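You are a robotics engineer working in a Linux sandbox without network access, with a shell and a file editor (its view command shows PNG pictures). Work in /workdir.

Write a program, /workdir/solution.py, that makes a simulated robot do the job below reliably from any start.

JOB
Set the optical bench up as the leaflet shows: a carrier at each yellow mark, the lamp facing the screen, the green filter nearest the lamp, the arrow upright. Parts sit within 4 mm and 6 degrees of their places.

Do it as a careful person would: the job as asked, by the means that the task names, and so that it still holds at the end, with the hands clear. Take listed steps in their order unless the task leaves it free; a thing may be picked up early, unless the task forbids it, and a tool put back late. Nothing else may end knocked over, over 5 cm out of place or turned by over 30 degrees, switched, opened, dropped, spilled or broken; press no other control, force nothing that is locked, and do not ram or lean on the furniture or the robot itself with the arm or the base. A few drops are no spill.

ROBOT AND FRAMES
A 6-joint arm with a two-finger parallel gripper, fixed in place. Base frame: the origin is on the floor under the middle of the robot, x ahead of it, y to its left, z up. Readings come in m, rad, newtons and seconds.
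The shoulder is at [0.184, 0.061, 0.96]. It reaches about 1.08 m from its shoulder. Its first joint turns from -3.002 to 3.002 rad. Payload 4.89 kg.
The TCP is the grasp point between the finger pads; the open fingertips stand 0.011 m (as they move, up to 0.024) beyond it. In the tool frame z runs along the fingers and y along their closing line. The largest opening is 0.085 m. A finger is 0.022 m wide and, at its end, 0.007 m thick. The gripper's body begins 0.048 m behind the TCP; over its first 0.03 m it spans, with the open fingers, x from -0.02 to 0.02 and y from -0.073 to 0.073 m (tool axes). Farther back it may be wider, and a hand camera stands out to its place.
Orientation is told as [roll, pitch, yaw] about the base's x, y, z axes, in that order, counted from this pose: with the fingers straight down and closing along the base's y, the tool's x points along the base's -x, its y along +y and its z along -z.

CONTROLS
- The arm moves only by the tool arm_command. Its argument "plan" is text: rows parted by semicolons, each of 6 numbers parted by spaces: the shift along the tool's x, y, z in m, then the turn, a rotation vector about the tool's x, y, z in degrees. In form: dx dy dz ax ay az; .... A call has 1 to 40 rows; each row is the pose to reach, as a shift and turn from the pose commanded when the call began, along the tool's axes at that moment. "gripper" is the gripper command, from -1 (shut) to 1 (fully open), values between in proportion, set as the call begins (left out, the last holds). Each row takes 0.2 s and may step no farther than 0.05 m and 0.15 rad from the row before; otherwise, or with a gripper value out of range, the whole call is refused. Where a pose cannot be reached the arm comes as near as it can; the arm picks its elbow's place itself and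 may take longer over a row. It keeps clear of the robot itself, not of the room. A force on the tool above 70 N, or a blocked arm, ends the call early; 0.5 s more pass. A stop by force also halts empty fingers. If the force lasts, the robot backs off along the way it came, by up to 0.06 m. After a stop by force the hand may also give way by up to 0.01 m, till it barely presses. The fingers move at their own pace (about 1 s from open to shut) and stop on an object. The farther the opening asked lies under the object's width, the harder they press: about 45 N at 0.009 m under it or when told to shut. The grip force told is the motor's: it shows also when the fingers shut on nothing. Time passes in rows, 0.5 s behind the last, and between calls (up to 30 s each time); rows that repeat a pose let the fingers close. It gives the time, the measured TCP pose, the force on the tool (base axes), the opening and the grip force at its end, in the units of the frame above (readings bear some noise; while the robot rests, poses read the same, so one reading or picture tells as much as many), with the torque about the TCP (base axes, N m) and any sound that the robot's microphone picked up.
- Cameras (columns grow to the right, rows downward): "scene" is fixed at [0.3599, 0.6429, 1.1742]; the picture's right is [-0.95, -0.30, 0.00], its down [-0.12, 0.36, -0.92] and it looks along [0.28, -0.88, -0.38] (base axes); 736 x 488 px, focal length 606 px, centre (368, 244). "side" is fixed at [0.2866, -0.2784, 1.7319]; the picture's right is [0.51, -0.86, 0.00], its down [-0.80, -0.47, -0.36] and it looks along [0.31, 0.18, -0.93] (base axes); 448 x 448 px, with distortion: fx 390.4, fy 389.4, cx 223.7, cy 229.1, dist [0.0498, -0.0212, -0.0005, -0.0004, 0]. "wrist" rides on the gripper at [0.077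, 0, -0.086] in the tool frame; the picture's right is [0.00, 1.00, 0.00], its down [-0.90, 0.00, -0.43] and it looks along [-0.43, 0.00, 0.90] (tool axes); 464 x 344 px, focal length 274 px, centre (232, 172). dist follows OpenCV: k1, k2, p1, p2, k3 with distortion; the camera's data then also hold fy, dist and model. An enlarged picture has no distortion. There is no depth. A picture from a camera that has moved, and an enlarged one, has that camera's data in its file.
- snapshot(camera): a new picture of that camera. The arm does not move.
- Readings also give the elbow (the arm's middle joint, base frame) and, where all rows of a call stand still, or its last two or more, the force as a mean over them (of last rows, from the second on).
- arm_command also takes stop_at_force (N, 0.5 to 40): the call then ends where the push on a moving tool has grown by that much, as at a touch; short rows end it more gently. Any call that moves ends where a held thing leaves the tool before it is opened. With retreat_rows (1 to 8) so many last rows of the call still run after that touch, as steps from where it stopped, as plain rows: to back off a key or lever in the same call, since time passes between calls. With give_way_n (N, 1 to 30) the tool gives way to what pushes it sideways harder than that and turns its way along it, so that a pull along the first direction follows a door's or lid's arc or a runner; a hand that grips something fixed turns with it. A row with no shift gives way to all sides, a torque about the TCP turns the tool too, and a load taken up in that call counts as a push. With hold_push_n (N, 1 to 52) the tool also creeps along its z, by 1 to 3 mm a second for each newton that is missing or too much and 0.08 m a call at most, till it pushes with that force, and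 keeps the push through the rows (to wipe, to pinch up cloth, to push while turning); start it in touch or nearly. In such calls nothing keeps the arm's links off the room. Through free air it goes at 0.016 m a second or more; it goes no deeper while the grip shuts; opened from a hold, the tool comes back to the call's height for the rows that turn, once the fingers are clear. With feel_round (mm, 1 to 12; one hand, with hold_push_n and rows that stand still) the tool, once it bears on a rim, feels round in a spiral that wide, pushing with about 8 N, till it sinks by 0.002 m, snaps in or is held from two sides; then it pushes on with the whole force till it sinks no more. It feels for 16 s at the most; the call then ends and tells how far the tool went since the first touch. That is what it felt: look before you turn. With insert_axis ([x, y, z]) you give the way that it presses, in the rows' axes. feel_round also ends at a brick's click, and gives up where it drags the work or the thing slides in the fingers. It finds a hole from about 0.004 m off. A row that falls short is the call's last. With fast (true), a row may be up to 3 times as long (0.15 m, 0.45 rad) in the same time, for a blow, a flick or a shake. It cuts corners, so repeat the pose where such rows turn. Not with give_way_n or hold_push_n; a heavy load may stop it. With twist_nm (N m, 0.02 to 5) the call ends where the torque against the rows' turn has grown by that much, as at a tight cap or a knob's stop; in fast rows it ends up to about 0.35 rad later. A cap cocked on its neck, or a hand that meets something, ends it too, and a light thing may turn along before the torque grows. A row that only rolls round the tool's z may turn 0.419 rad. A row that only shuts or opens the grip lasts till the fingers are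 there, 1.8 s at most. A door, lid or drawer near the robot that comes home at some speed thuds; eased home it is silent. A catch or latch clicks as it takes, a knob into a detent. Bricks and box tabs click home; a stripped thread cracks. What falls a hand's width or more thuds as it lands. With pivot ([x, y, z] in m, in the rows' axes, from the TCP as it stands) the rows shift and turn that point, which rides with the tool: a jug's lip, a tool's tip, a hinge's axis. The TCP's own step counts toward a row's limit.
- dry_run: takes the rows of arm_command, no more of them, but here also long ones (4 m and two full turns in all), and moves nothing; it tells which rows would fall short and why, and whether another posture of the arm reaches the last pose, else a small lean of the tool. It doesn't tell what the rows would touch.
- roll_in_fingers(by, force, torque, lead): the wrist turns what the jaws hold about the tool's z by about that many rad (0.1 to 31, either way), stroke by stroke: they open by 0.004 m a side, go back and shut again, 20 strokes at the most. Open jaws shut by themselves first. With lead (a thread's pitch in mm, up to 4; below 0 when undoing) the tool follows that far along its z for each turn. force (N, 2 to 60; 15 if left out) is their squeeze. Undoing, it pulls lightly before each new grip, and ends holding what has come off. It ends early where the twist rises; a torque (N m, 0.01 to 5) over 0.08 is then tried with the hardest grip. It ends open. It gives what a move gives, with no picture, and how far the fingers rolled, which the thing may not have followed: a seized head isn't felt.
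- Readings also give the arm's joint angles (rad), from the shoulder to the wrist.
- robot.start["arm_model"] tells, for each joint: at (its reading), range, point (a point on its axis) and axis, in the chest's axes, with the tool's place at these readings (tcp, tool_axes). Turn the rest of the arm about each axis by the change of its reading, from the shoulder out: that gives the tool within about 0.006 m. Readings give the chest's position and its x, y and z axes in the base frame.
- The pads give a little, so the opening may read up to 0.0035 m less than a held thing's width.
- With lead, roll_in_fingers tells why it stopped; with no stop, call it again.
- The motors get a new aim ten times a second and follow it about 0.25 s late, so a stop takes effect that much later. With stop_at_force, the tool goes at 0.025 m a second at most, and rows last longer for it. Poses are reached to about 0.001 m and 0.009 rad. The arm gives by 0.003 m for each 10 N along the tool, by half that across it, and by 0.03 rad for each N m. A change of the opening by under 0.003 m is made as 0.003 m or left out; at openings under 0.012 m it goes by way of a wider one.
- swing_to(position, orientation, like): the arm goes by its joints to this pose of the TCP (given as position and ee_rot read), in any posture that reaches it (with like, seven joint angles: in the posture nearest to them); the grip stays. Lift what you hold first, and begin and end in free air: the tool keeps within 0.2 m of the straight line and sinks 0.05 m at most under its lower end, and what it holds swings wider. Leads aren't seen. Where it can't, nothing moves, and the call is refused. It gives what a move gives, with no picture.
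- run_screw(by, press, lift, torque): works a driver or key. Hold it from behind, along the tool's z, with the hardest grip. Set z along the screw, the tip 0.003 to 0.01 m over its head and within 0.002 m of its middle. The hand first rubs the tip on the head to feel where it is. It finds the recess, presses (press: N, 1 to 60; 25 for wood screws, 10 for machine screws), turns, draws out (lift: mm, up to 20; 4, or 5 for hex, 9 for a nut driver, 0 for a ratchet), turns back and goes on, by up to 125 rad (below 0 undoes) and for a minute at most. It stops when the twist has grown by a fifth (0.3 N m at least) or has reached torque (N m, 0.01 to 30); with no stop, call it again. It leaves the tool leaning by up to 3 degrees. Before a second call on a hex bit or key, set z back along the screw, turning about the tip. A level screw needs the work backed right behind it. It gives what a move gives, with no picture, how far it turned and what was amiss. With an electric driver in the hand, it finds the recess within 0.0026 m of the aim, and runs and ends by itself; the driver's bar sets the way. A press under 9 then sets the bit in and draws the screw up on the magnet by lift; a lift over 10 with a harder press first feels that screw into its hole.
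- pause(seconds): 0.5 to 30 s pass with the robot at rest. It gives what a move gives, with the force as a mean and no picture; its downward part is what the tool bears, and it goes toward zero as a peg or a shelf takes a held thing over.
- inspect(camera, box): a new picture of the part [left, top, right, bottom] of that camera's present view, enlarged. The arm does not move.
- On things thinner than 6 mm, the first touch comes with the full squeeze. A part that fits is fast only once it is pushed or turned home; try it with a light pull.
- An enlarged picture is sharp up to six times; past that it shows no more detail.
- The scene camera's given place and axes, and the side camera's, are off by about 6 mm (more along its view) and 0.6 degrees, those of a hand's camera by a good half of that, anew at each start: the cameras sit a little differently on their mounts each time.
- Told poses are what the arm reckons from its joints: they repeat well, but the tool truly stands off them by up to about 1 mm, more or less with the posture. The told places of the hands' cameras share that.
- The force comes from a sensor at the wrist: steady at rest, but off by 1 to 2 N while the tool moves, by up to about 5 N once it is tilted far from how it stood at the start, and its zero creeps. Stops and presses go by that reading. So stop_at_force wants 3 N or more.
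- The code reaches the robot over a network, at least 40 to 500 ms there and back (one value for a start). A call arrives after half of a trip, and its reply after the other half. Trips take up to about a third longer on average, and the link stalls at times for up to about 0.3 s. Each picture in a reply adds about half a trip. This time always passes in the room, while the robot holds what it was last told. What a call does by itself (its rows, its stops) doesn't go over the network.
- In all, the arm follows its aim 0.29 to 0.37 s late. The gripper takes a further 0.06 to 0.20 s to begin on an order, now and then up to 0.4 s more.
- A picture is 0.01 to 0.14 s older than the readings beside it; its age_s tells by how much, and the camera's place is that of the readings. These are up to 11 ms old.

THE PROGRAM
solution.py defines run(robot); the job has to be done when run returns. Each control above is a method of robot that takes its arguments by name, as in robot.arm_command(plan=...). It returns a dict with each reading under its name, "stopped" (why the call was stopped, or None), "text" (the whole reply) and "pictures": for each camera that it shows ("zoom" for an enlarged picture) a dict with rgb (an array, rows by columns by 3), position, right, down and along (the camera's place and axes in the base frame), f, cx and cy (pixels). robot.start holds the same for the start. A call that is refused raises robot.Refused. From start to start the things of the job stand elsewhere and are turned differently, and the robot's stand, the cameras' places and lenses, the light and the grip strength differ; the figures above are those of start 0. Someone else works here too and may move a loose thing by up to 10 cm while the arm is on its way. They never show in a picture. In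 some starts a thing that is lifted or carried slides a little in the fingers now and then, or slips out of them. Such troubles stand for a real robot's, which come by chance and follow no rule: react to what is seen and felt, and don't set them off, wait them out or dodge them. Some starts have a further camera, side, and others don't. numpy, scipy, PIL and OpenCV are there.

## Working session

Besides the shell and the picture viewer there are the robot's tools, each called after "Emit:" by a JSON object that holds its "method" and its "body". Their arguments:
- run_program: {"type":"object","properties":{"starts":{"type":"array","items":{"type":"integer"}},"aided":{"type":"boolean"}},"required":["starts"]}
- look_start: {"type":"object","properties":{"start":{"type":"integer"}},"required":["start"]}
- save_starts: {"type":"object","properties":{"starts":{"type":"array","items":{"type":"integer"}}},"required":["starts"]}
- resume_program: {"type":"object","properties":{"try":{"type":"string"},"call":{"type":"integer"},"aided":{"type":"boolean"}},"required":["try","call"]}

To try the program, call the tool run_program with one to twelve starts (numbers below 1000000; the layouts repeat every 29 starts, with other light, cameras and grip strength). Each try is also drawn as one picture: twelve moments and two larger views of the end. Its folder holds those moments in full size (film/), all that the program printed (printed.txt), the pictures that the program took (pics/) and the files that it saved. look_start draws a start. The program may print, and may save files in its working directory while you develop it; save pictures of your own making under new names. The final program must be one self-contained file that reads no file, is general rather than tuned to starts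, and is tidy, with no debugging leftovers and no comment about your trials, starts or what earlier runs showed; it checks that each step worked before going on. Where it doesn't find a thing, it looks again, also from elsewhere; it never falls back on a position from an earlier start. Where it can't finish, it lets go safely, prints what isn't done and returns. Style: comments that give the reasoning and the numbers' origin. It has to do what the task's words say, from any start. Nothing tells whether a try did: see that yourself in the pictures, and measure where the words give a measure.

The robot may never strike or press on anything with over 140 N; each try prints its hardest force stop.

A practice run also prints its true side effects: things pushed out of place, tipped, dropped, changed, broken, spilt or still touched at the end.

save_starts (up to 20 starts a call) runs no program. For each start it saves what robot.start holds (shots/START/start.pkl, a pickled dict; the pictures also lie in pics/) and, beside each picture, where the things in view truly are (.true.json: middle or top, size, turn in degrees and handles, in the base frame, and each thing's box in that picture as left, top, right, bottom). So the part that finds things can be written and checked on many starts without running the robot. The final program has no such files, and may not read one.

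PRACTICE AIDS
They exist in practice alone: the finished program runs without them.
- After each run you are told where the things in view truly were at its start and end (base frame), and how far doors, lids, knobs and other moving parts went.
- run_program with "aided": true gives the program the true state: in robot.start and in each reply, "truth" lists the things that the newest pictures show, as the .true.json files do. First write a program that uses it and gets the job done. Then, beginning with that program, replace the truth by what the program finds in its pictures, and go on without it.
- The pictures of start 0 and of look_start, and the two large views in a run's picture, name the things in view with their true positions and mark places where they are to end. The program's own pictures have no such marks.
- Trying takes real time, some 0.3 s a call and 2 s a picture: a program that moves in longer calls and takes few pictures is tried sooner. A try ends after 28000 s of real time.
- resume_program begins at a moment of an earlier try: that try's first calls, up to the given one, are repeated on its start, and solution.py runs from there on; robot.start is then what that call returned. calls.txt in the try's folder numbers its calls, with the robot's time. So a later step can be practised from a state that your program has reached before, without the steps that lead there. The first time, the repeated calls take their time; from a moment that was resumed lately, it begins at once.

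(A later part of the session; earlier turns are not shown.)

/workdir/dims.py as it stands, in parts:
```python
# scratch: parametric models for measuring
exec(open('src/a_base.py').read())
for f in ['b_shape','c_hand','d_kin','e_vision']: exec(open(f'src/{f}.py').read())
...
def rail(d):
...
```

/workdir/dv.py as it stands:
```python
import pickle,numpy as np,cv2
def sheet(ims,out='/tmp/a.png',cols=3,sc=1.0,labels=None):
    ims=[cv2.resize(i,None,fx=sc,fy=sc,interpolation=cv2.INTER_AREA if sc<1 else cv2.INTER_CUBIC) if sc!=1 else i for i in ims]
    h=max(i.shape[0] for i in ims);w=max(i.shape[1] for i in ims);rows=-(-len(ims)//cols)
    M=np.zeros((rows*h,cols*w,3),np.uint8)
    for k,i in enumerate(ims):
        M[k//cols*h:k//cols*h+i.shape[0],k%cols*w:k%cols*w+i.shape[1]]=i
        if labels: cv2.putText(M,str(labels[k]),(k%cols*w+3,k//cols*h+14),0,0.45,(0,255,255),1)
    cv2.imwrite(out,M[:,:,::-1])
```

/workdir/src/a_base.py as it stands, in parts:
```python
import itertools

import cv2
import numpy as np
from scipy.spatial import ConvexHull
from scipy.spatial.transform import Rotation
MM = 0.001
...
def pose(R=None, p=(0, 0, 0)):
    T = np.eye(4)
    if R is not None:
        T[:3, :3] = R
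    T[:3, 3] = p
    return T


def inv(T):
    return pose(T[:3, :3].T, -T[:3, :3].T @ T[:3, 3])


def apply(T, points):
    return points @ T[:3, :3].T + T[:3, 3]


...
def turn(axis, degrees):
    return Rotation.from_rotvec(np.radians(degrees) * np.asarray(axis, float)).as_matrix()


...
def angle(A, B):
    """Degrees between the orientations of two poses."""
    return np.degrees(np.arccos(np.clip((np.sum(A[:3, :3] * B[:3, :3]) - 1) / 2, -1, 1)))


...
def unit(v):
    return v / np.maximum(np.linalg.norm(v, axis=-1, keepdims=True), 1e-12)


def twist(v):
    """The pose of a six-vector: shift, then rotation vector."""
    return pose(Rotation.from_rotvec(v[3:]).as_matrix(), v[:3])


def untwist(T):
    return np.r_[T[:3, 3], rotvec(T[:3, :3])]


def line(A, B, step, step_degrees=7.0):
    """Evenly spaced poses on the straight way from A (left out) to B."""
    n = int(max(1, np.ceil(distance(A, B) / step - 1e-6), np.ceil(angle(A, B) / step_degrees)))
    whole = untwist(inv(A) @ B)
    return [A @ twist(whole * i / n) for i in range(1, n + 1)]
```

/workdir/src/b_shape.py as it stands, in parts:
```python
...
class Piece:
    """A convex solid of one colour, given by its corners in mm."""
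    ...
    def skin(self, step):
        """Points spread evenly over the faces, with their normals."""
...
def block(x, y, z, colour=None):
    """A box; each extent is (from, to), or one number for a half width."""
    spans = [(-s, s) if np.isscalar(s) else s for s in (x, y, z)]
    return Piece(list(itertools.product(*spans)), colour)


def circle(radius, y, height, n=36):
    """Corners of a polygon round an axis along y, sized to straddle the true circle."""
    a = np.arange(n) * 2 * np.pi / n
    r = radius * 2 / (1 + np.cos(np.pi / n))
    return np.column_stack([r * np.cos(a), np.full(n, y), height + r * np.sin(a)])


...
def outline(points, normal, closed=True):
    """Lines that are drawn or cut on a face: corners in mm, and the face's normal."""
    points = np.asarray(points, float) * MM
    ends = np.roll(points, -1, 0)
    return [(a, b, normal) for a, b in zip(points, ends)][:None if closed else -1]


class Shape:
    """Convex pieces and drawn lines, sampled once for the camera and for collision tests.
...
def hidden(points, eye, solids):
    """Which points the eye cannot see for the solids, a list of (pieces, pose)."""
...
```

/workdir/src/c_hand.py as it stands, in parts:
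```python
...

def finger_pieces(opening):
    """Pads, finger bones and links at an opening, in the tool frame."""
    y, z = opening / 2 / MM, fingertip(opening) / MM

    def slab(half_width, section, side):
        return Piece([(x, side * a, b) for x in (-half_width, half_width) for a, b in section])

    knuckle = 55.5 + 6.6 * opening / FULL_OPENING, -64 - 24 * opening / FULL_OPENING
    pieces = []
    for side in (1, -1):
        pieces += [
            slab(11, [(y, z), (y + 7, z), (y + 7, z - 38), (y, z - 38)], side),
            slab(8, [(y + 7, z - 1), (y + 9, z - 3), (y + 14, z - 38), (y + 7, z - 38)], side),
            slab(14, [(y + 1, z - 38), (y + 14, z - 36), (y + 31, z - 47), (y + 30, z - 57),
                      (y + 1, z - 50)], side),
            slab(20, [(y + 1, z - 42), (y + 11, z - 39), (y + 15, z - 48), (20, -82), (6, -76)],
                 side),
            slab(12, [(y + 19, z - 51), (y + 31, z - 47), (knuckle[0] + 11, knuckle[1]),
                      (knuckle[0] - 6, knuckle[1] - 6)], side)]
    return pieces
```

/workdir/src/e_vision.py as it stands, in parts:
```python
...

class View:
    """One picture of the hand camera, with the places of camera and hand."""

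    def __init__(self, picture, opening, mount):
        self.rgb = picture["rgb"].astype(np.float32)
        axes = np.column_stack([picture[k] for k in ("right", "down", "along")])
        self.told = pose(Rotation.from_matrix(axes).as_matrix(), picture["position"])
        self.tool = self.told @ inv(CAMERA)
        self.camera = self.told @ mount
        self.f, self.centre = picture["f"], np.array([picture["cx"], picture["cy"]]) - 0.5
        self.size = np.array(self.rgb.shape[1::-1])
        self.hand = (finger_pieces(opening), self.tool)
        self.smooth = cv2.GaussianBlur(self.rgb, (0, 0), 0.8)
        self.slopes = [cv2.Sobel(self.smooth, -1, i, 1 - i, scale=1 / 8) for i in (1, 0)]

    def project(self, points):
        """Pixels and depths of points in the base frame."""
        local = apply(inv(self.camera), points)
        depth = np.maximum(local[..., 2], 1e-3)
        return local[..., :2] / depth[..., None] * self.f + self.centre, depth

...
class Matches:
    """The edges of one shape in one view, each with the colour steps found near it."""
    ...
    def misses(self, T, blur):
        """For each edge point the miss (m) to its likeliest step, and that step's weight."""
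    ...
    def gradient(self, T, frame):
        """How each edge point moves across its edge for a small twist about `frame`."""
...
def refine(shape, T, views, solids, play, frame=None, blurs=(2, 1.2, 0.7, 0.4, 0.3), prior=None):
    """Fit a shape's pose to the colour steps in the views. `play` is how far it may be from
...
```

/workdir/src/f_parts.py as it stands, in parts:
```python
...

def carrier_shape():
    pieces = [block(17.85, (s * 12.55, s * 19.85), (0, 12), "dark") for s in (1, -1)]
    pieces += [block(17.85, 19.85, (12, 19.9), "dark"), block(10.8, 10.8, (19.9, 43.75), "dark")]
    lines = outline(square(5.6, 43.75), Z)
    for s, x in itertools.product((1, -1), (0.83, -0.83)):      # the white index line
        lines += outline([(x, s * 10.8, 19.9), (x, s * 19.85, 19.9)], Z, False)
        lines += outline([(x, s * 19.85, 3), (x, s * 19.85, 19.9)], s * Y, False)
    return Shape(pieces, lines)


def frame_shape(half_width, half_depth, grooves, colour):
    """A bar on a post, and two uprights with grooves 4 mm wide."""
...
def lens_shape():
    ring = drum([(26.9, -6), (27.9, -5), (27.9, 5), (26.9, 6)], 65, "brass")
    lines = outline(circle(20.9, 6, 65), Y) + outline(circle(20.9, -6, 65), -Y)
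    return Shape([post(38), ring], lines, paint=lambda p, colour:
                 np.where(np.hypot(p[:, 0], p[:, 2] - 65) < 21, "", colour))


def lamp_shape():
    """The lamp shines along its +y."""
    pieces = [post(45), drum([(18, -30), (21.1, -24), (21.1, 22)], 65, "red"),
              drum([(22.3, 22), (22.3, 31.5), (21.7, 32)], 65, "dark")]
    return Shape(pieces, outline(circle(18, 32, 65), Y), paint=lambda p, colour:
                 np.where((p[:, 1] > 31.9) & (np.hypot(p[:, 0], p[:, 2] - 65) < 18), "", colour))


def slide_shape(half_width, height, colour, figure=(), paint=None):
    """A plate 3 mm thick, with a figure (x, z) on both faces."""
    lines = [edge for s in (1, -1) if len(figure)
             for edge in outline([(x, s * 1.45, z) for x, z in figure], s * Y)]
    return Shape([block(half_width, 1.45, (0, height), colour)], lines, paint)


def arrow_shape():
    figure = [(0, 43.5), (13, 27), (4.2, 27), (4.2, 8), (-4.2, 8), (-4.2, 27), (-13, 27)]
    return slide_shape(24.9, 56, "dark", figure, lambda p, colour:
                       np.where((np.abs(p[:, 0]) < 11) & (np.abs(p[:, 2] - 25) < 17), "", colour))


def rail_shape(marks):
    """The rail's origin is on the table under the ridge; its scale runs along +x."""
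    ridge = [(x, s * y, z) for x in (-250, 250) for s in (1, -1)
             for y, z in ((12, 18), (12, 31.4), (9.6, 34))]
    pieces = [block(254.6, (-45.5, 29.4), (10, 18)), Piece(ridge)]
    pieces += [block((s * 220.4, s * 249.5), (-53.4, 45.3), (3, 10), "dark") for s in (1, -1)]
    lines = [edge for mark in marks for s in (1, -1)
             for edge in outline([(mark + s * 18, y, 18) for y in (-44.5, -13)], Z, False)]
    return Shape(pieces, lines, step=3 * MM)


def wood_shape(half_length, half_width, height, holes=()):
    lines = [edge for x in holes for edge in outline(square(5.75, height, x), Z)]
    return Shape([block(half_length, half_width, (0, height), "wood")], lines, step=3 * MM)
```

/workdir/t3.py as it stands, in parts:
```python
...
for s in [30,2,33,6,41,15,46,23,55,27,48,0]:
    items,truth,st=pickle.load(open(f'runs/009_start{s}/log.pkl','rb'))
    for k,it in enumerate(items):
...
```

View /tmp/a.png

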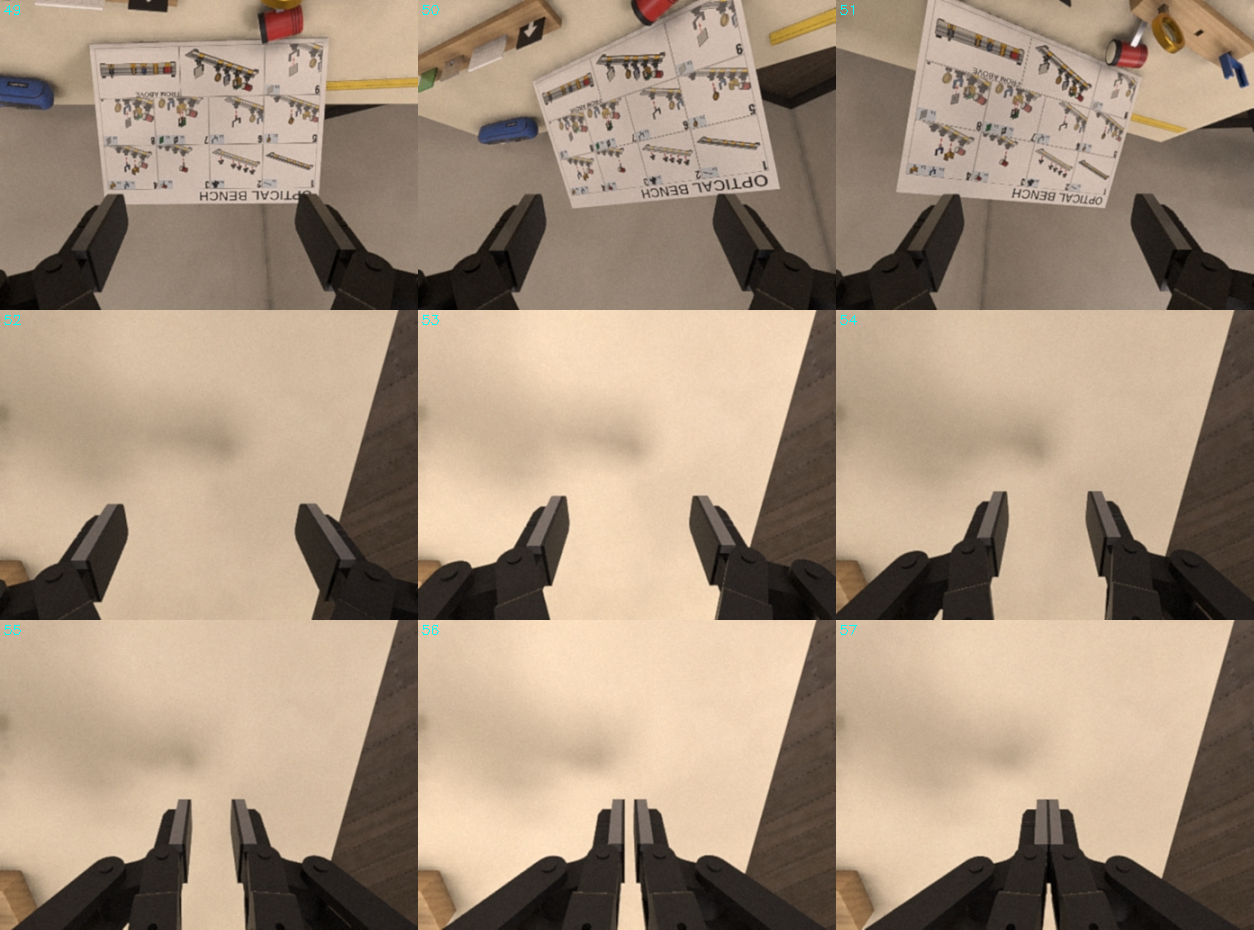

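```bash
cd /workdir; python3 - <<'E'
s=open('src/e_vision.py').read()
s=s.replace('''class View:
    """One picture of the hand camera, with the places of camera and hand."""

    def __init__(self, picture, opening, mount):
        self.rgb = picture["rgb"].astype(np.float32)
''','''# Ranges of log(red / green), log(blue / green) and log(green). They count from the colour of
# the table top in the same picture, which cancels the light, the cast and the exposure.
COLOURS = {"table": [(-0.035, 0.035), (-0.03, 0.03), (-0.8, 0.5)],
           "yellow": [(0.05, 0.4), (-9, -0.5), (-1.6, 1)],
           "blue": [(-9, -0.1), (0.26, 9), (-2, 0.5)],
           "red": [(0.45, 9), (-0.3, 0.4), (-2.2, 0.5)],
           "green": [(-9, -0.22), (-9, -0.2), (-2, 0.5)],
           "wood": [(0.08, 0.2), (-0.27, -0.08), (-1, 0)],
           "white": [(-0.09, 0.02), (0.04, 0.16), (-0.6, 1)],
           "dark": [(-0.15, 0.15), (-0.15, 0.26), (-9, -0.8)]}


def tones(rgb):
    red, green, blue = np.moveaxis(np.log(rgb + 2), -1, 0)
    return np.stack([red - green, blue - green, green], -1)


class Optics:
    """What is learnt about the hand camera: its true seat, and the table's tint in it."""

    def __init__(self):
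        self.mount, self.tint = np.eye(4), None

    def learn_tint(self, views):
        """The table top is the commonest tint among the bright pixels."""
        every = np.vstack([tones(v.smooth[::3, ::3]).reshape(-1, 3) for v in views])
        bright = every[every[:, 2] > np.percentile(every[:, 2], 60), :2]
        counts, us, vs = np.histogram2d(*bright.T, bins=np.arange(-0.8, 0.8, 0.01))
        i, j = np.unravel_index(cv2.GaussianBlur(counts, (0, 0), 1).argmax(), counts.shape)
        self.tint = np.median(bright[np.abs(bright - [us[i], vs[j]]).max(1) < 0.03], axis=0)


class View:
    """One picture of the hand camera, with the places of camera and hand."""

    def __init__(self, picture, opening, optics):
        self.optics = optics
        self.rgb = picture["rgb"].astype(np.float32)
''').replace('''        self.camera = self.told @ mount
''','').replace('''    def project(self, points):
''','''    @property
    def camera(self):
        return self.told @ self.optics.mount

    @functools.cached_property
    def masks(self):
        """For each colour, where the picture has it."""
        tone = tones(self.smooth) - np.r_[self.optics.tint, 0].astype(np.float32)
        table = np.abs(tone[..., :2]).max(2) < 0.03
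        light = tone[..., 2]
        tone[..., 2] -= np.percentile(light[table] if table.mean() > 0.03 else light, 75)
        return {name: cv2.inRange(tone, *np.transpose(box).astype(float)) / np.float32(255)
                for name, box in COLOURS.items()}

    def uncovered(self, solids=()):
        """Where neither the hand nor the solids are in the picture."""
        mask = np.ones(self.rgb.shape[:2], np.float32)
        for pieces, T in [self.hand, *solids]:
            for piece in pieces:
                pixels, depth = self.project(apply(T, piece.corners))
                if depth.min() > 0.01:
                    cv2.fillConvexPoly(mask, cv2.convexHull(pixels.round().astype(np.int32)), 0)
        mask[[0, -1]] = mask[:, [0, -1]] = 0
        return cv2.erode(mask, np.ones((3, 3)))

    def project(self, points):
''')
open('src/e_vision.py','w').write(s)
s=open('src/a_base.py').read()
s=s.replace("import itertools\n","import functools\nimport itertools\n").replace("from scipy.spatial import ConvexHull","from scipy import ndimage\nfrom scipy.spatial import ConvexHull")
open('src/a_base.py','w').write(s)
s=open('src/c_hand.py').read()
s=s.replace("slab(8, [(y + 7, z - 1), (y + 9, z - 3), (y + 14, z - 38), (y + 7, z - 38)], side)","slab(9, [(y + 7, z - 1), (y + 11, z - 3), (y + 14, z - 38), (y + 7, z - 38)], side)")
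s=s.replace("def finger_pieces(opening):","@functools.lru_cache(maxsize=None)\ndef finger_pieces(opening):")
open('src/c_hand.py','w').write(s)
s=open('src/f_parts.py').read()
s=s.replace('65, "brass")','65, "yellow")')
open('src/f_parts.py','w').write(s)
E
cat > src/g_search.py <<'E'


# ---------------------------------------------------------------- searching for a shape

def sphere(n):
    """Directions spread evenly over the sphere."""
    z, a = 1 - (2 * np.arange(n) + 1) / n, np.arange(n) * np.pi * (3 - np.sqrt(5))
    return np.column_stack([np.sqrt(1 - z**2) * np.cos(a), np.sqrt(1 - z**2) * np.sin(a), z])


SIDES = sphere(160)


def spread(weights, n):
    """n indices, drawn evenly in proportion to the weights."""
    total = np.cumsum(weights + 1e-9)
    return np.searchsorted(total, (np.arange(n) + 0.5) / n * total[-1])


@functools.lru_cache(maxsize=None)
def aspects(shape):
    """What shows of a shape from each of the SIDES: 56 edge points with their directions,
    and 32 points of its coloured faces with their colours' numbers."""
    painted = np.flatnonzero(shape.colours != "")
    edges, faces = [], []
    for side in SIDES:
        eye, own = shape.middle + 2 * side, [(shape.pieces, np.eye(4))]
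        front1, front2 = shape.n1 @ side > 0, shape.n2 @ side > 0
        weight = np.where(front1 != front2, 1, 0.3 * (front1 & ~shape.round))
        weight *= np.linalg.norm(np.cross(shape.along, side), axis=1)
        weight[weight > 0] *= ~hidden(shape.points[weight > 0] + 0.4 * MM * side, eye, own)
        edges.append(spread(weight, 56))
        weight = np.maximum(shape.normals[painted] @ side, 0)
        weight[weight > 0] *= ~hidden(shape.skin[painted][weight > 0] + 0.4 * MM * side, eye, own)
        faces.append(painted[spread(weight, 32)])
    edges, faces = np.array(edges), np.array(faces)
    numbers = np.array([list(COLOURS).index(c) if c else 0 for c in shape.colours])
    points = np.concatenate([shape.points[edges], shape.skin[faces]], 1) - shape.middle
    return points.astype(np.float32), shape.along[edges].astype(np.float32), numbers[faces]


class Sketch:
    """A view cut down to about 1.3 mm a pixel, for judging thousands of poses at once: its
    colours, and the distance to the nearest edge in each of eight directions."""

    def __init__(self, view, near, solids):
        self.camera = view.camera
        depth = np.linalg.norm(near - self.camera[:3, 3])
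        scale = min(1.0, depth / view.f / (1.3 * MM))
        self.f, self.centre = view.f * scale, (view.centre + 0.5) * scale - 0.5

        def small(image):
            return cv2.resize(image, None, fx=scale, fy=scale, interpolation=cv2.INTER_AREA)

        self.open = small(view.uncovered(solids)) > 0.99
        self.open[[0, -1]] = self.open[:, [0, -1]] = False
        self.colours = np.array([cv2.GaussianBlur(small(m), (0, 0), 0.8)
                                 for m in view.masks.values()])
        shade = cv2.GaussianBlur(np.log(small(view.rgb) + 40), (0, 0), 0.7)
        dx, dy = (cv2.Sobel(shade, -1, i, 1 - i, scale=1000 / 8) for i in (1, 0))
        edge = cv2.Canny(dx.astype(np.int16), dy.astype(np.int16), 20, 35, L2gradient=True) > 0
        doubled = np.sum((dy - 1j * dx)**2, 2)          # twice the angle of the edge's run
        self.gaps = np.array([cv2.distanceTransform(
            np.uint8(~edge | (np.abs(np.angle(doubled * np.exp(-2j * a))) > np.pi / 4)),
            cv2.DIST_L2, 3) for a in np.arange(8) * np.pi / 8])

    def tally(self, shape, R, middle, blur):
        """For each pose the sums of matched edges, of edges in view, of matched colour points
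        and of colour points in view."""
        points, along, colours = aspects(shape)
        side = (np.einsum("nij,ni->nj", R, self.camera[:3, 3] - middle) @ SIDES.T).argmax(1)
        into = (self.camera[:3, :3].T @ R).transpose(0, 2, 1).astype(np.float32)
        local = points[side] @ into + apply(inv(self.camera), middle)[:, None].astype(np.float32)
        flat = local[..., :2] / np.maximum(local[..., 2:], 0.01)
        u, v = (np.clip(flat[..., k] * self.f + self.centre[k] + 0.5, 0,
                        self.open.shape[1 - k] - 1).astype(int) for k in (0, 1))
        n = along.shape[1]
        run = along[side] @ into
        run = run[..., :2] - flat[:, :n] * run[..., 2:]
        way = np.rint(np.arctan2(run[..., 1], run[..., 0]) * 8 / np.pi).astype(int) % 8
        seen = self.open[v, u]
        edge = np.exp(-0.5 * (self.gaps[way, v[:, :n], u[:, :n]] / blur)**2) * seen[:, :n]
        colour = self.colours[colours[side], v[:, n:], u[:, n:]] * seen[:, n:]
        return np.array([edge.sum(1), seen[:, :n].sum(1), colour.sum(1), seen[:, n:].sum(1)])


def likeness(shape, R, middle, sketches, blur):
    """How well poses match the sketches, from 0 to 1. A pose that is barely in view scores
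    low, since a third of one view's points is counted as missed."""
    edge, edges, colour, colours = sum(s.tally(shape, R, middle, blur) for s in sketches)
    return 0.6 * edge / (edges + 18) + 0.4 * colour / (colours + 10)


def distinct(R, middle, scores, n, apart, degrees):
    """Indices of the n best poses that differ from each other in place or in turn."""
    chosen, scores = [], scores.copy()
    while len(chosen) < n and scores.max() >= 0:
        best = scores.argmax()
        chosen.append(best)
        turned = np.einsum("nij,ij->n", R, R[best]) < 1 + 2 * np.cos(np.radians(degrees))
        scores[~turned & (np.linalg.norm(middle - middle[best], axis=1) < apart)] = -1
    return chosen


def search(shape, R, middle, sketches, floor, level, rng):
    """Breed the best poses from first guesses: each round keeps fewer of them and shakes them
    less. A `level` shape only slides and turns on the table, and none sinks below `floor`."""
    corners = shape.corners[ConvexHull(shape.corners).vertices] - shape.middle
    free = np.array([1, 1, 0, 0, 0, 1] if level else [1, 1, 0.7, 0.7, 0.7, 1])
    for shake, blur, keep in [(8, 4, 60), (7, 3.5, 50), (5, 3, 40), (4, 2.5, 30), (3, 2, 20),
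                              (2.5, 1.7, 15), (2, 1.4, 10), (1.5, 1.2, 8), (1, 1, 6), (0.7, 1, 6)]:
        scores = likeness(shape, R, middle, sketches, blur)
        best = distinct(R, middle, scores, keep, 0.015, 25)
        parents = np.repeat(best, 900 // len(best))
        noise = rng.normal(size=(len(parents), 6)) * free * shake * MM
        noise *= rng.random(noise.shape) < 0.5
        noise[::900 // len(best)] = 0
        R = Rotation.from_rotvec(noise[:, 3:] * 1.5 / shape.radius).as_matrix() @ R[parents]
        middle = middle[parents] + noise[:, :3]
        if not level:
            middle[:, 2] = np.maximum(middle[:, 2], floor - (R[:, 2] @ corners.T).min(1))
    scores = likeness(shape, R, middle, sketches, 1)
    return [(pose(R[k], middle[k] - R[k] @ shape.middle), scores[k])
            for k in distinct(R, middle, scores, 4, 0.015, 25)]


def vote(views, points, colours):
    """For each colour, the share of the views that show it at each of the points; and how
    many views show each point at all."""
    sums, count = np.zeros((len(colours), len(points)), np.float32), np.zeros(len(points))
    for view in views:
        u, v = np.clip(view.project(points)[0] + 0.5, 0, view.size - 1).astype(int).T
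        seen = view.uncovered()[v, u]
        sums += np.array([view.masks[c][v, u] for c in colours]) * seen
        count += seen
    return sums / np.maximum(count, 1), count


def grid(*axes):
    return np.stack(np.meshgrid(*axes, indexing="ij"), -1)
E
cat > lib.py <<'E'
import pickle,time,sys,glob
from dv import *
for f in sorted(glob.glob('src/[a-w]_*.py')): exec(compile(open(f).read(),f,'exec'))
np.set_printoptions(precision=4,suppress=True,linewidth=170)
REC=[30,2,33,6,41,15,46,23,55,27,48,0]
def load(s):
    items,truth,st=pickle.load(open(f'runs/009_start{s}/log.pkl','rb'));o=Optics()
    V={}
    for i in items: V.setdefault(i['tag'],[]).append(View(i['pic'],0.085,o))
    o.learn_tint(V['survey']);return V,o,truth,st
def draw(view,items,sc=1):
    im=view.rgb.astype(np.uint8).copy()
    if sc!=1: im=cv2.resize(im,None,fx=sc,fy=sc,interpolation=cv2.INTER_CUBIC)
    for k,(sh,T) in enumerate(items):
        oth=[(s.pieces,U) for j,(s,U) in enumerate(items) if j!=k]
        P,px,n,dp,rim=view.edges(sh,T,oth)
        for p,r in zip((px+0.5)*sc-0.5,rim): cv2.circle(im,(int(p[0]*16),int(p[1]*16)),9,(0,255,0) if r else (0,255,255),-1,cv2.LINE_AA,4)
    return im
PAL=dict(table=(190,180,150),yellow=(255,230,0),blue=(0,60,255),red=(255,0,0),green=(0,200,0),wood=(160,90,20),white=(255,255,255),dark=(0,0,0))
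def classes(v):
    im=np.full(v.rgb.shape,(120,0,140),np.uint8)
    for c,m in v.masks.items(): im[m>0]=PAL[c]
    im[v.uncovered()==0]=(70,70,70);return im
E
cat > t4.py <<'E'
from lib import *
ims=[]
for s,k in [(46,2),(23,4),(27,3),(2,5),(0,5),(48,2),(30,0),(15,4)]:
    V,o,_,_=load(s);print(o.tint);ims+=[classes(V['survey'][k])]
V,o,_,_=load(46);ims+=[classes(V['lamp'][0])]
sheet(ims,cols=3)
E
python3 t4.py
```

```text
[ 0.0297 -0.1203]
[ 0.0805 -0.1591]
[ 0.0861 -0.1349]
[ 0.0522 -0.1409]
[ 0.1237 -0.1655]
[ 0.073  -0.1453]
[ 0.0878 -0.1421]
[ 0.059  -0.1323]
```

View /tmp/a.png

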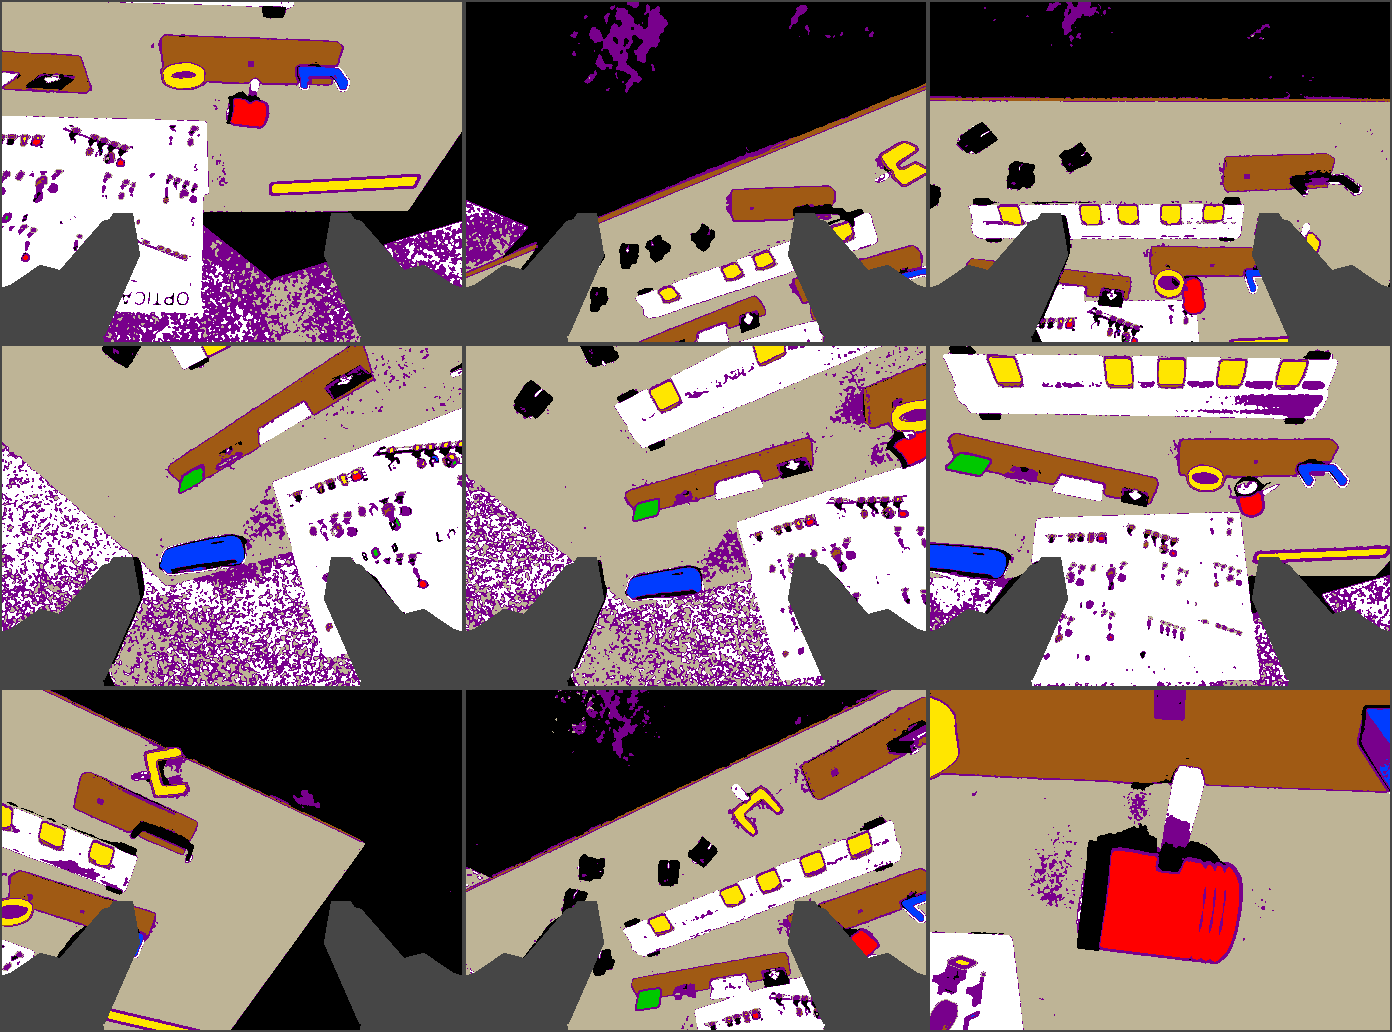

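```bash
cd /workdir; python3 - <<'E'
s=open('src/e_vision.py').read()
s=s.replace('"white": [(-0.09, 0.02), (0.04, 0.16), (-0.6, 1)]','"white": [(-0.09, 0.02), (0.05, 0.16), (-0.6, 1)]')
s=s.replace('''        mask[[0, -1]] = mask[:, [0, -1]] = 0
        return cv2.erode(mask, np.ones((3, 3)))
''','''        mask = cv2.erode(mask, np.ones((9, 9)))
        mask[[0, -1]] = mask[:, [0, -1]] = 0
        return mask
''')
s+='''

def calibrate(optics, shape, T, views):
    """Fit the camera's seat on the hand together with the pose of a shape that stood still
    in views from many sides. Returns the pose."""
    # The seat is told to about 4 mm and 0.4 degrees; the shape is left free.
    stiffness = np.diag(1 / np.repeat([0.05, 0.2, 5 * MM, 0.007], 3)**2)
    for blur in np.array([5, 4, 3, 2, 1.4, 1, 0.7, 0.5, 0.35, 0.3]) * MM:
        matches = [Matches(view, shape, T, [], 2.5 * blur) for view in views]
        for _ in range(3):
            H, g = stiffness.copy(), -stiffness @ np.r_[np.zeros(6), untwist(optics.mount)]
            for m in matches:
                miss, weight = m.misses(T, blur)
                J = np.c_[m.gradient(T, T), -m.gradient(T, m.view.camera)]
                weight = weight / (5 * np.maximum(blur, m.scale)**2)
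                H += (J.T * weight) @ J
                g += (J.T * weight) @ miss
            step = np.linalg.solve(H, g)
            T, optics.mount = T @ twist(step[:6]), optics.mount @ twist(step[6:])
    return T
'''
open('src/e_vision.py','w').write(s)
s=open('src/f_parts.py').read()
s=s.replace('''    pieces = [block(254.6, (-45.5, 29.4), (10, 18)), Piece(ridge)]''','''    pieces = [block(254.6, (-45.5, 29.4), (10, 18), "white"), Piece(ridge, "white")]''')
s=s.replace('''    return Shape(pieces, lines, step=3 * MM)


def wood''','''
    def paint(p, colour):
        marked = (np.abs(p[:, :1] - marks).min(1) < 18) & (p[:, 1] < -13) & (p[:, 2] > 17.9)
        return np.where(marked, "yellow", colour)

    return Shape(pieces, lines, paint, 3 * MM)


def wood''')
s+='''

def leaflet_shape():
    """An A3 board that leans back by 28 degrees, towards its +y; its origin is its foot."""
    return Shape([Piece(block(210, (0, 3), (0, 297)).corners / MM @ turn(X, -28).T, "white")],
                 step=6 * MM)


def resting(shape):
    """Orientations in which a shape lies firmly on a table: the faces of its hull that have
    its centre of volume at least 2 mm inside them."""
    hull = Piece(shape.corners / MM)
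    centre = np.average([p.middle for p in shape.pieces], 0, [p.hull.volume for p in shape.pieces])
    found = []
    for plane in hull.planes:
        R = Rotation.align_vectors([-Z], [plane[:3]])[0].as_matrix()
        foot = centre - (plane[:3] @ centre + plane[3]) * plane[:3]
        firm = hull.gap(foot + 2 * MM * np.array([X, -X, Y, -Y]) @ R).max() < 0.1 * MM
        if firm and all(R[2] @ other[2] < 0.95 for other in found):
            found.append(R)
    return found


class Thing:
    """A thing on the table. `colour` is what it is searched by. A pinch (axis, point, width)
    is a way to hold it: the jaws close along the axis on that width round that point. Things
    without pinches stay where they are and stand level."""

    def __init__(self, name, shape, colour, pinches=(), two_faced=True):
        self.name, self.shape, self.colour = name, shape, colour
        self.pinches = [(axis, np.array(point) * MM, width * MM) for axis, point, width in pinches]
        self.twins = [np.eye(4), pose(turn(Z, 180))][:1 + two_faced]
        self.rests = resting(shape) if pinches else []
        self.pose = None

    @property
    def middle(self):
        return apply(self.pose, self.shape.middle)

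    @property
    def solid(self):
        return self.shape.pieces, self.pose


def carrier(number):
    pinches = [(Y, (0, 0, 34), 22), (X, (0, 0, 34), 22), (X, (0, 0, 16), 36), (Y, (0, 0, 12), 40)]
    return Thing(f"carrier {number}", carrier_shape(), "dark", pinches)


def frame(name, half_width, half_depth, grooves, colour):
    width, depth, upright = 2 * half_width + 0.3, 2 * half_depth + 0.3, half_width - 4
    pinches = [(X, (0, 0, 58), width), (X, (0, 0, 68), width), (Y, (0, 0, 37), depth)]
    pinches += [(axis, (s * upright, 0, 62), w) for s in (1, -1) for axis, w in [(X, 8.5), (Y, depth)]]
    pinches += [(Z, (s * upright, 0, 56), 44) for s in (1, -1)]
    return Thing(name, frame_shape(half_width, half_depth, grooves, colour), colour,
                 [p for p in pinches if p[2] < 82])


def slide(name, shape, colour):
    width, _, height = np.ptp(shape.corners, axis=0) / MM
    pinches = [(X, (0, 0, height - 7), width), (Y, (0, 0, height - 8), 3), (Z, (0, 0, height / 2), height)]
    return Thing(name, shape, colour, pinches)


def kit():
    """Everything that stands on the table besides the rail, in the order in which it is
    searched: where a small thing could pass for part of a large one, the large one is first."""
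    round_ways = [turn(Y, a) @ X for a in (0, 30, -30, 60, -60)]
    things = [
        Thing("leaflet", leaflet_shape(), "white", two_faced=False),
        Thing("rack", wood_shape(170, 26, 17), "wood"),
        Thing("long holder", wood_shape(124.8, 27.8, 23.8, (-90.4, 0, 90.4)), "wood"),
        Thing("short holder", wood_shape(89.8, 27.8, 23.8, (-56, 56)), "wood"),
        slide("arrow", arrow_shape(), "dark"),
        slide("screen", slide_shape(40, 60, "white"), "white"),
        slide("filter", slide_shape(24.9, 56, "green"), "green"),
        slide("aperture", slide_shape(24.95, 56, "bare", circle(6, 0, 25, 16)[:, ::2]), "bare"),
        frame("single frame", 29.35, 5.9, [0], "blue"),
        Thing("lens", lens_shape(), "yellow", [(way, (0, 0, 65), 56) for way in round_ways]),
        frame("double frame", 29.4, 13.85, [-9.2, 9.2], "yellow"),
        Thing("lamp", lamp_shape(), "red",
              [(Y, (0, 1, 65), 62), (Y, (0, 0, 28), 10), (X, (0, 0, 28), 10)]
              + [(way, (0, 0, 65), 42.4) for way in round_ways]
              + [(Z, (0, -17, 65), 42.4)], two_faced=False),
        frame("wide frame", 44.3, 5.9, [0], "dark")] + [carrier(n + 1) for n in range(5)]
    return {thing.name: thing for thing in things}
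'''
s=s.replace("def carrier_shape():","@functools.lru_cache(maxsize=None)\ndef carrier_shape():")
open('src/f_parts.py','w').write(s)
s=open('src/e_vision.py').read()
s=s.replace('''        return {name: cv2.inRange(tone, *np.transpose(box).astype(float)) / np.float32(255)
                for name, box in COLOURS.items()}
''','''        return {name: cv2.inRange(tone, *np.transpose(box).astype(float)) / np.float32(255)
                for name, box in COLOURS.items()}
''').replace('''           "dark": [(-0.15''','''           "bare": [(0.015, 0.11), (-0.11, 0.01), (-0.9, -0.2)],   # steel that mirrors the wood
           "dark": [(-0.15''')
open('src/e_vision.py','w').write(s)
E
cat > src/h_scene.py <<'E'


# ---------------------------------------------------------------- what stands where

# The part of the room that the arm can reach, ahead of the robot.
REACH_X, REACH_Y = (0.25, 1.15), (-0.85, 0.65)


class Scene:
    """The table and the things on it, as far as they have been seen."""

    def __init__(self):
        self.things = kit()
        self.rng = np.random.default_rng(0)
        self.height = self.top = self.marks = None

    def __getitem__(self, name):
        return self.things[name]

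    def others(self, *but):
        return [t for t in self.things.values() if t.pose is not None and t not in but]

    def solids(self, *but):
        return [t.solid for t in self.others(*but)]

    def find_table(self, views):
        """The table's height is that at which the views agree best on what is table top;
        its outline is the hull of the largest patch of that colour."""
        def shares(height, step):
            cells = grid(np.arange(*REACH_X, step), np.arange(*REACH_Y, step), [height])[:, :, 0]
            share, count = vote(views, cells.reshape(-1, 3), "table")
            return cells, share.reshape(cells.shape[:2]), count.reshape(cells.shape[:2])

        def discord(height):
            _, share, count = shares(height, 6 * MM)
            return np.sum(share * (1 - share) * (count > 1)) / (np.sum(share * (count > 1)) + 1)

        self.height = min(np.arange(0.56, 0.92, 0.02), key=discord)
        self.height = min(self.height + np.arange(-15, 16, 3) * MM, key=discord)
        cells, share, _ = shares(self.height, 5 * MM)
        labels, _ = ndimage.label(ndimage.binary_opening(share > 0.7, iterations=3))
        patch = labels == np.bincount(labels.ravel())[1:].argmax() + 1
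        self.top = ConvexHull(cells[patch][:, :2]).equations

    def off_table(self, points):
        """How far points lie outside the table's outline."""
        return (points[..., :2] @ self.top[:, :2].T + self.top[:, 2]).max(-1)

    def find_rail(self, views):
        """The rail is where five yellow patches, each the size of a mark, lie on a line."""
        step = 2 * MM
        cells = grid(np.arange(*REACH_X, step), np.arange(*REACH_Y, step), [self.height + 0.018])
        share, _ = vote(views, cells.reshape(-1, 3), "yellow")
        labels, n = ndimage.label(share.reshape(cells.shape[:2]) > 0.4)
        patches = [cells[labels == k + 1][:, 0] for k in range(n)]
        spots = np.array([p.mean(0) for p in patches if 500 < len(p) * (step / MM)**2 < 1800])
        guesses = []
        for a, b in itertools.permutations(spots, 2):
            along = unit(b - a)
            row = spots[np.linalg.norm(np.cross(spots - a, along), axis=1) < 6 * MM]
            places = np.sort((row - a) @ along)
            if len(row) == 5 and np.ptp(places) < min(0.47, np.linalg.norm(b - a) + MM):
                R = np.column_stack([along, np.cross(Z, along), Z])
                # The scale lies 29 mm beside the ridge, with all marks within the ridge's ends.
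                guesses += [(pose(R, a + R @ [x, 0.029, -0.018]), (places - x) / MM)
                            for x in np.arange(places[-1] - 0.235, places[0] + 0.235, 3 * MM)]
        if not guesses:
            return False
        plain = rail_shape([1000])
        sketches = [Sketch(view, spots.mean(0), []) for view in views]
        scores = likeness(plain, np.array([T[:3, :3] for T, _ in guesses]),
                          np.array([apply(T, plain.middle) for T, _ in guesses]), sketches, 2.5)
        T, marks = guesses[scores.argmax()]
        self.things["rail"] = Thing("rail", rail_shape(marks), "white", two_faced=False)
        self["rail"].pose, _ = refine(self["rail"].shape, T, views, [], (5, 5, 8, 0.3, 0.3, 1),
                                      blurs=(4, 3, 2, 1.5))
        return True

    def read_marks(self, views):
        """Measure the middles of the yellow marks along the rail."""
        xs = np.arange(-250, 250, 0.5)
        strip = grid(xs, np.arange(-40, -17, 2), [18]).reshape(-1, 3) * MM
        share, _ = vote(views, apply(self["rail"].pose, strip), "yellow")
        share = share.reshape(len(xs), -1).mean(1)
        labels, n = ndimage.label(ndimage.binary_closing(share > 0.3, iterations=8))
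        marks = [xs[labels == k + 1].mean() for k in range(n) if np.sum(labels == k + 1) > 50]
        if len(marks) == 5:
            self.marks = np.array(marks) * MM
            self["rail"].shape = rail_shape(marks)
        return len(marks) == 5

    def patches(self, thing, views, around=None):
        """Clouds of points in the air that the views show in the thing's colour and that no
        other thing accounts for."""
        step = 6 * MM
        spans = [REACH_X, REACH_Y] if around is None else around[:2, None] + [-0.075, 0.075]
        cells = grid(*(np.arange(*span, step) for span in spans),
                     self.height + np.arange(2, 130 if thing.pinches else 40, 8) * MM)
        points = cells.reshape(-1, 3)
        share, count = vote(views, points, thing.colour)
        k = np.flatnonzero((share > 0.6) & (count >= min(2, len(views))))
        k = k[self.off_table(points[k]) < 0.01]
        for other in self.others(thing):
            if thing.colour in other.shape.colours and len(k):
                k = k[other.shape.gap(apply(inv(other.pose), points[k])) > 8 * MM]
        mask = np.zeros(len(points), bool)
        mask[k] = True
        labels, _ = ndimage.label(mask.reshape(cells.shape[:3]), np.ones((3, 3, 3)))
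        sizes = np.bincount(labels.ravel())[1:]
        return [cells[labels == k + 1] for k in np.argsort(-sizes)[:10] if sizes[k] >= 5]

    def guesses(self, thing, cloud, n):
        """n orientations and middles that put the thing's colour into the cloud: upright or
        in a resting position, on the table or higher up, and some in any orientation."""
        shape, rng = thing.shape, self.rng
        attitudes = np.array([np.eye(3)] * 2 + thing.rests)
        R = Rotation.from_euler("z", rng.random((n, 1)) * 2 * np.pi).as_matrix()
        R = R @ attitudes[rng.integers(len(attitudes), size=n)]
        if thing.pinches:
            R[:n // 4] = Rotation.random(n // 4, rng).as_matrix()
        painted = shape.skin[shape.colours == thing.colour]
        painted = painted[painted[:, 2] < 0.09] - shape.middle
        wander = rng.random((n, 1))**1.5
        middle = cloud.mean(0) + wander * (rng.choice(cloud, n) - cloud.mean(0)) - R @ painted.mean(0)
        lowest = self.height - (R[:, 2] @ (shape.corners - shape.middle).T).min(1)
        raised = (rng.random(n) < 0.4) & bool(thing.pinches)
        middle[:, 2] = np.where(raised, np.maximum(middle[:, 2], lowest), lowest)
        return R, middle

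    def find(self, thing, views, around=None):
        """Search the views for a thing, all over the table or round a point. Returns its
        likeliest poses with their scores, best first."""
        clouds = self.patches(thing, views, around)
        if not clouds:
            return []
        n = 9000 // max(3, len(clouds))
        R, middle = map(np.vstack, zip(*(self.guesses(thing, cloud, n) for cloud in clouds)))
        covered = [t.solid for t in self.others(thing) if t.pinches]
        sketches = [Sketch(view, middle.mean(0), covered) for view in views]
        return search(thing.shape, R, middle, sketches, self.height, not thing.pinches, self.rng)
E
python3 - <<'E'
s=open('/workdir/src/g_search.py').read()
a=s.index("def vote(");b=s.index("def grid(")
s=s[:a]+'''def vote(views, points, colour):
    """The share of the views that show the colour at each of the points, and how many views
    show each point at all."""
    total, count = np.zeros((2, len(points)))
    for view in views:
        u, v = np.clip(view.project(points)[0] + 0.5, 0, view.size - 1).astype(int).T
        seen = view.uncovered()[v, u]
        total += view.masks[colour][v, u] * seen
        count += seen
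    return total / np.maximum(count, 1), count


'''+s[b:]
open('/workdir/src/g_search.py','w').write(s)
E
cat > t5.py <<'E'
from lib import *
for s in map(int,sys.argv[1:]) if sys.argv[1:] else REC:
    V,o,truth,st=load(s);t0=time.time();S=Scene();t1=time.time()
    S.find_table(V['survey']);h=S.height;ok=S.find_rail(V['survey']);r=S['rail'];T0=r.pose.copy();t2=time.time()
    r.pose=calibrate(o,r.shape,r.pose,V['survey']+V['rail']);S.read_marks(V['survey'])
    r.pose=calibrate(o,r.shape,r.pose,V['survey']+V['rail']);S.height=r.pose[2,3]
    t=[t for t in truth if t['name']=='bench rail'][0]
    print(s,'h %.3f'%h,ok,'err',(apply(r.pose,np.array([0,-.004,.017]))-t['centre']).round(4)*1000,'tilt',np.degrees(r.pose[2,:2]).round(2),'mount',(untwist(o.mount)*1000).round(1),(S.marks*1000).round(1),'q %.2f'%refine(r.shape,r.pose,V['rail'],[],(1,1,1,.1,.1,.1),blurs=(.3,))[1],'%.1f %.1f %.1f'%(t1-t0,t2-t1,time.time()-t2))
    pickle.dump((o.mount,r.pose,S.marks,S.top),open(f'/tmp/cal{s}.pkl','wb'))
E
python3 t5.py
```

```text
30 h 0.760 True err [-0.7 -1.1  1. ] tilt [0.09 0.12] mount [ 0.7 -0.4 10.2  0.4 -4.5  3.2] [-200.  -119.8  -40.    30.   180.2] q 0.79 0.5 3.1 2.7
2 h 0.752 True err [-0.6  0.5  0.4] tilt [-0.07  0.39] mount [ -0.4   2.2  -4.6   4.6 -10.   -0.9] [-199.8 -119.8  -40.2   30.5  180.2] q 0.81 0.5 2.9 2.1
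33 h 0.754 True err [-1.6 -0.4  1.1] tilt [0.06 0.11] mount [-0.3  3.   6.4 -0.4 -0.2 -1.5] [-196.2 -116.   -36.8   32.5  182.5] q 0.73 0.3 1.8 1.7
6 h 0.743 True err [0.1 0.8 0.4] tilt [-0.06  0.09] mount [-0.  -3.3 -6.3 -5.4  2.2  1.1] [-200.8 -120.8  -41.    29.2  179.2] q 0.73 0.3 1.7 1.7
41 h 0.757 True err [-2.  -1.1  0.7] tilt [ 0.06 -0.  ] mount [-1.9  1.1  0.8  1.6  1.6 -1.3] [-200.  -119.8  -40.    30.   180.2] q 0.78 0.4 2.4 2.4
15 h 0.748 True err [ 0.8 -1.4  0.7] tilt [0.08 0.2 ] mount [ 0.9  1.7  2.5  3.4 -3.2 -3. ] [-200.2 -120.   -40.    30.   180. ] q 0.80 0.4 2.4 2.0
46 h 0.757 True err [ 1.9 -0.6 -0.3] tilt [-0.02  0.11] mount [ 0.3  1.2  2.2 11.3 -4.1 -0.8] [-200.2 -120.2  -40.2   29.8  180.5] q 0.75 0.5 2.9 2.2
23 h 0.748 True err [-0.3  1.5 -0.5] tilt [0.06 0.11] mount [ 1.9  0.3  4.4 -0.5  2.6 -0. ] [-199.5 -119.8  -39.8   30.2  180. ] q 0.71 0.3 1.7 1.7
55 h 0.743 True err [-0.4  0.6  0.6] tilt [-0.02  0.28] mount [ 4.   1.5 -3.5  1.2 -2.9 -0.6] [-199.8 -119.8  -39.8   30.2  180.5] q 0.79 0.3 1.7 1.7
27 h 0.743 True err [ 0.9 -1.3  1.1] tilt [0.08 0.08] mount [-2.2  0.9 -4.5  0.5  7.   1.3] [-199.5 -119.3  -39.2   30.5  180.5] q 0.79 0.3 1.8 1.8
48 h 0.760 True err [0.6 0.3 0.7] tilt [0.12 0.25] mount [ 0.3  1.1  5.2 -3.1 -1.3 -1.3] [-199.8 -119.8  -39.5   30.5  180.2] q 0.70 0.3 1.7 1.7
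0 h 0.746 True err [0.6 0.6 0.7] tilt [ 0.13 -0.02] mount [-2.2  0.6 -3.3 -1.7  5.   3.7] [-199.5 -119.5  -39.5   30.8  180.8] q 0.74 0.4 1.7 1.7
```

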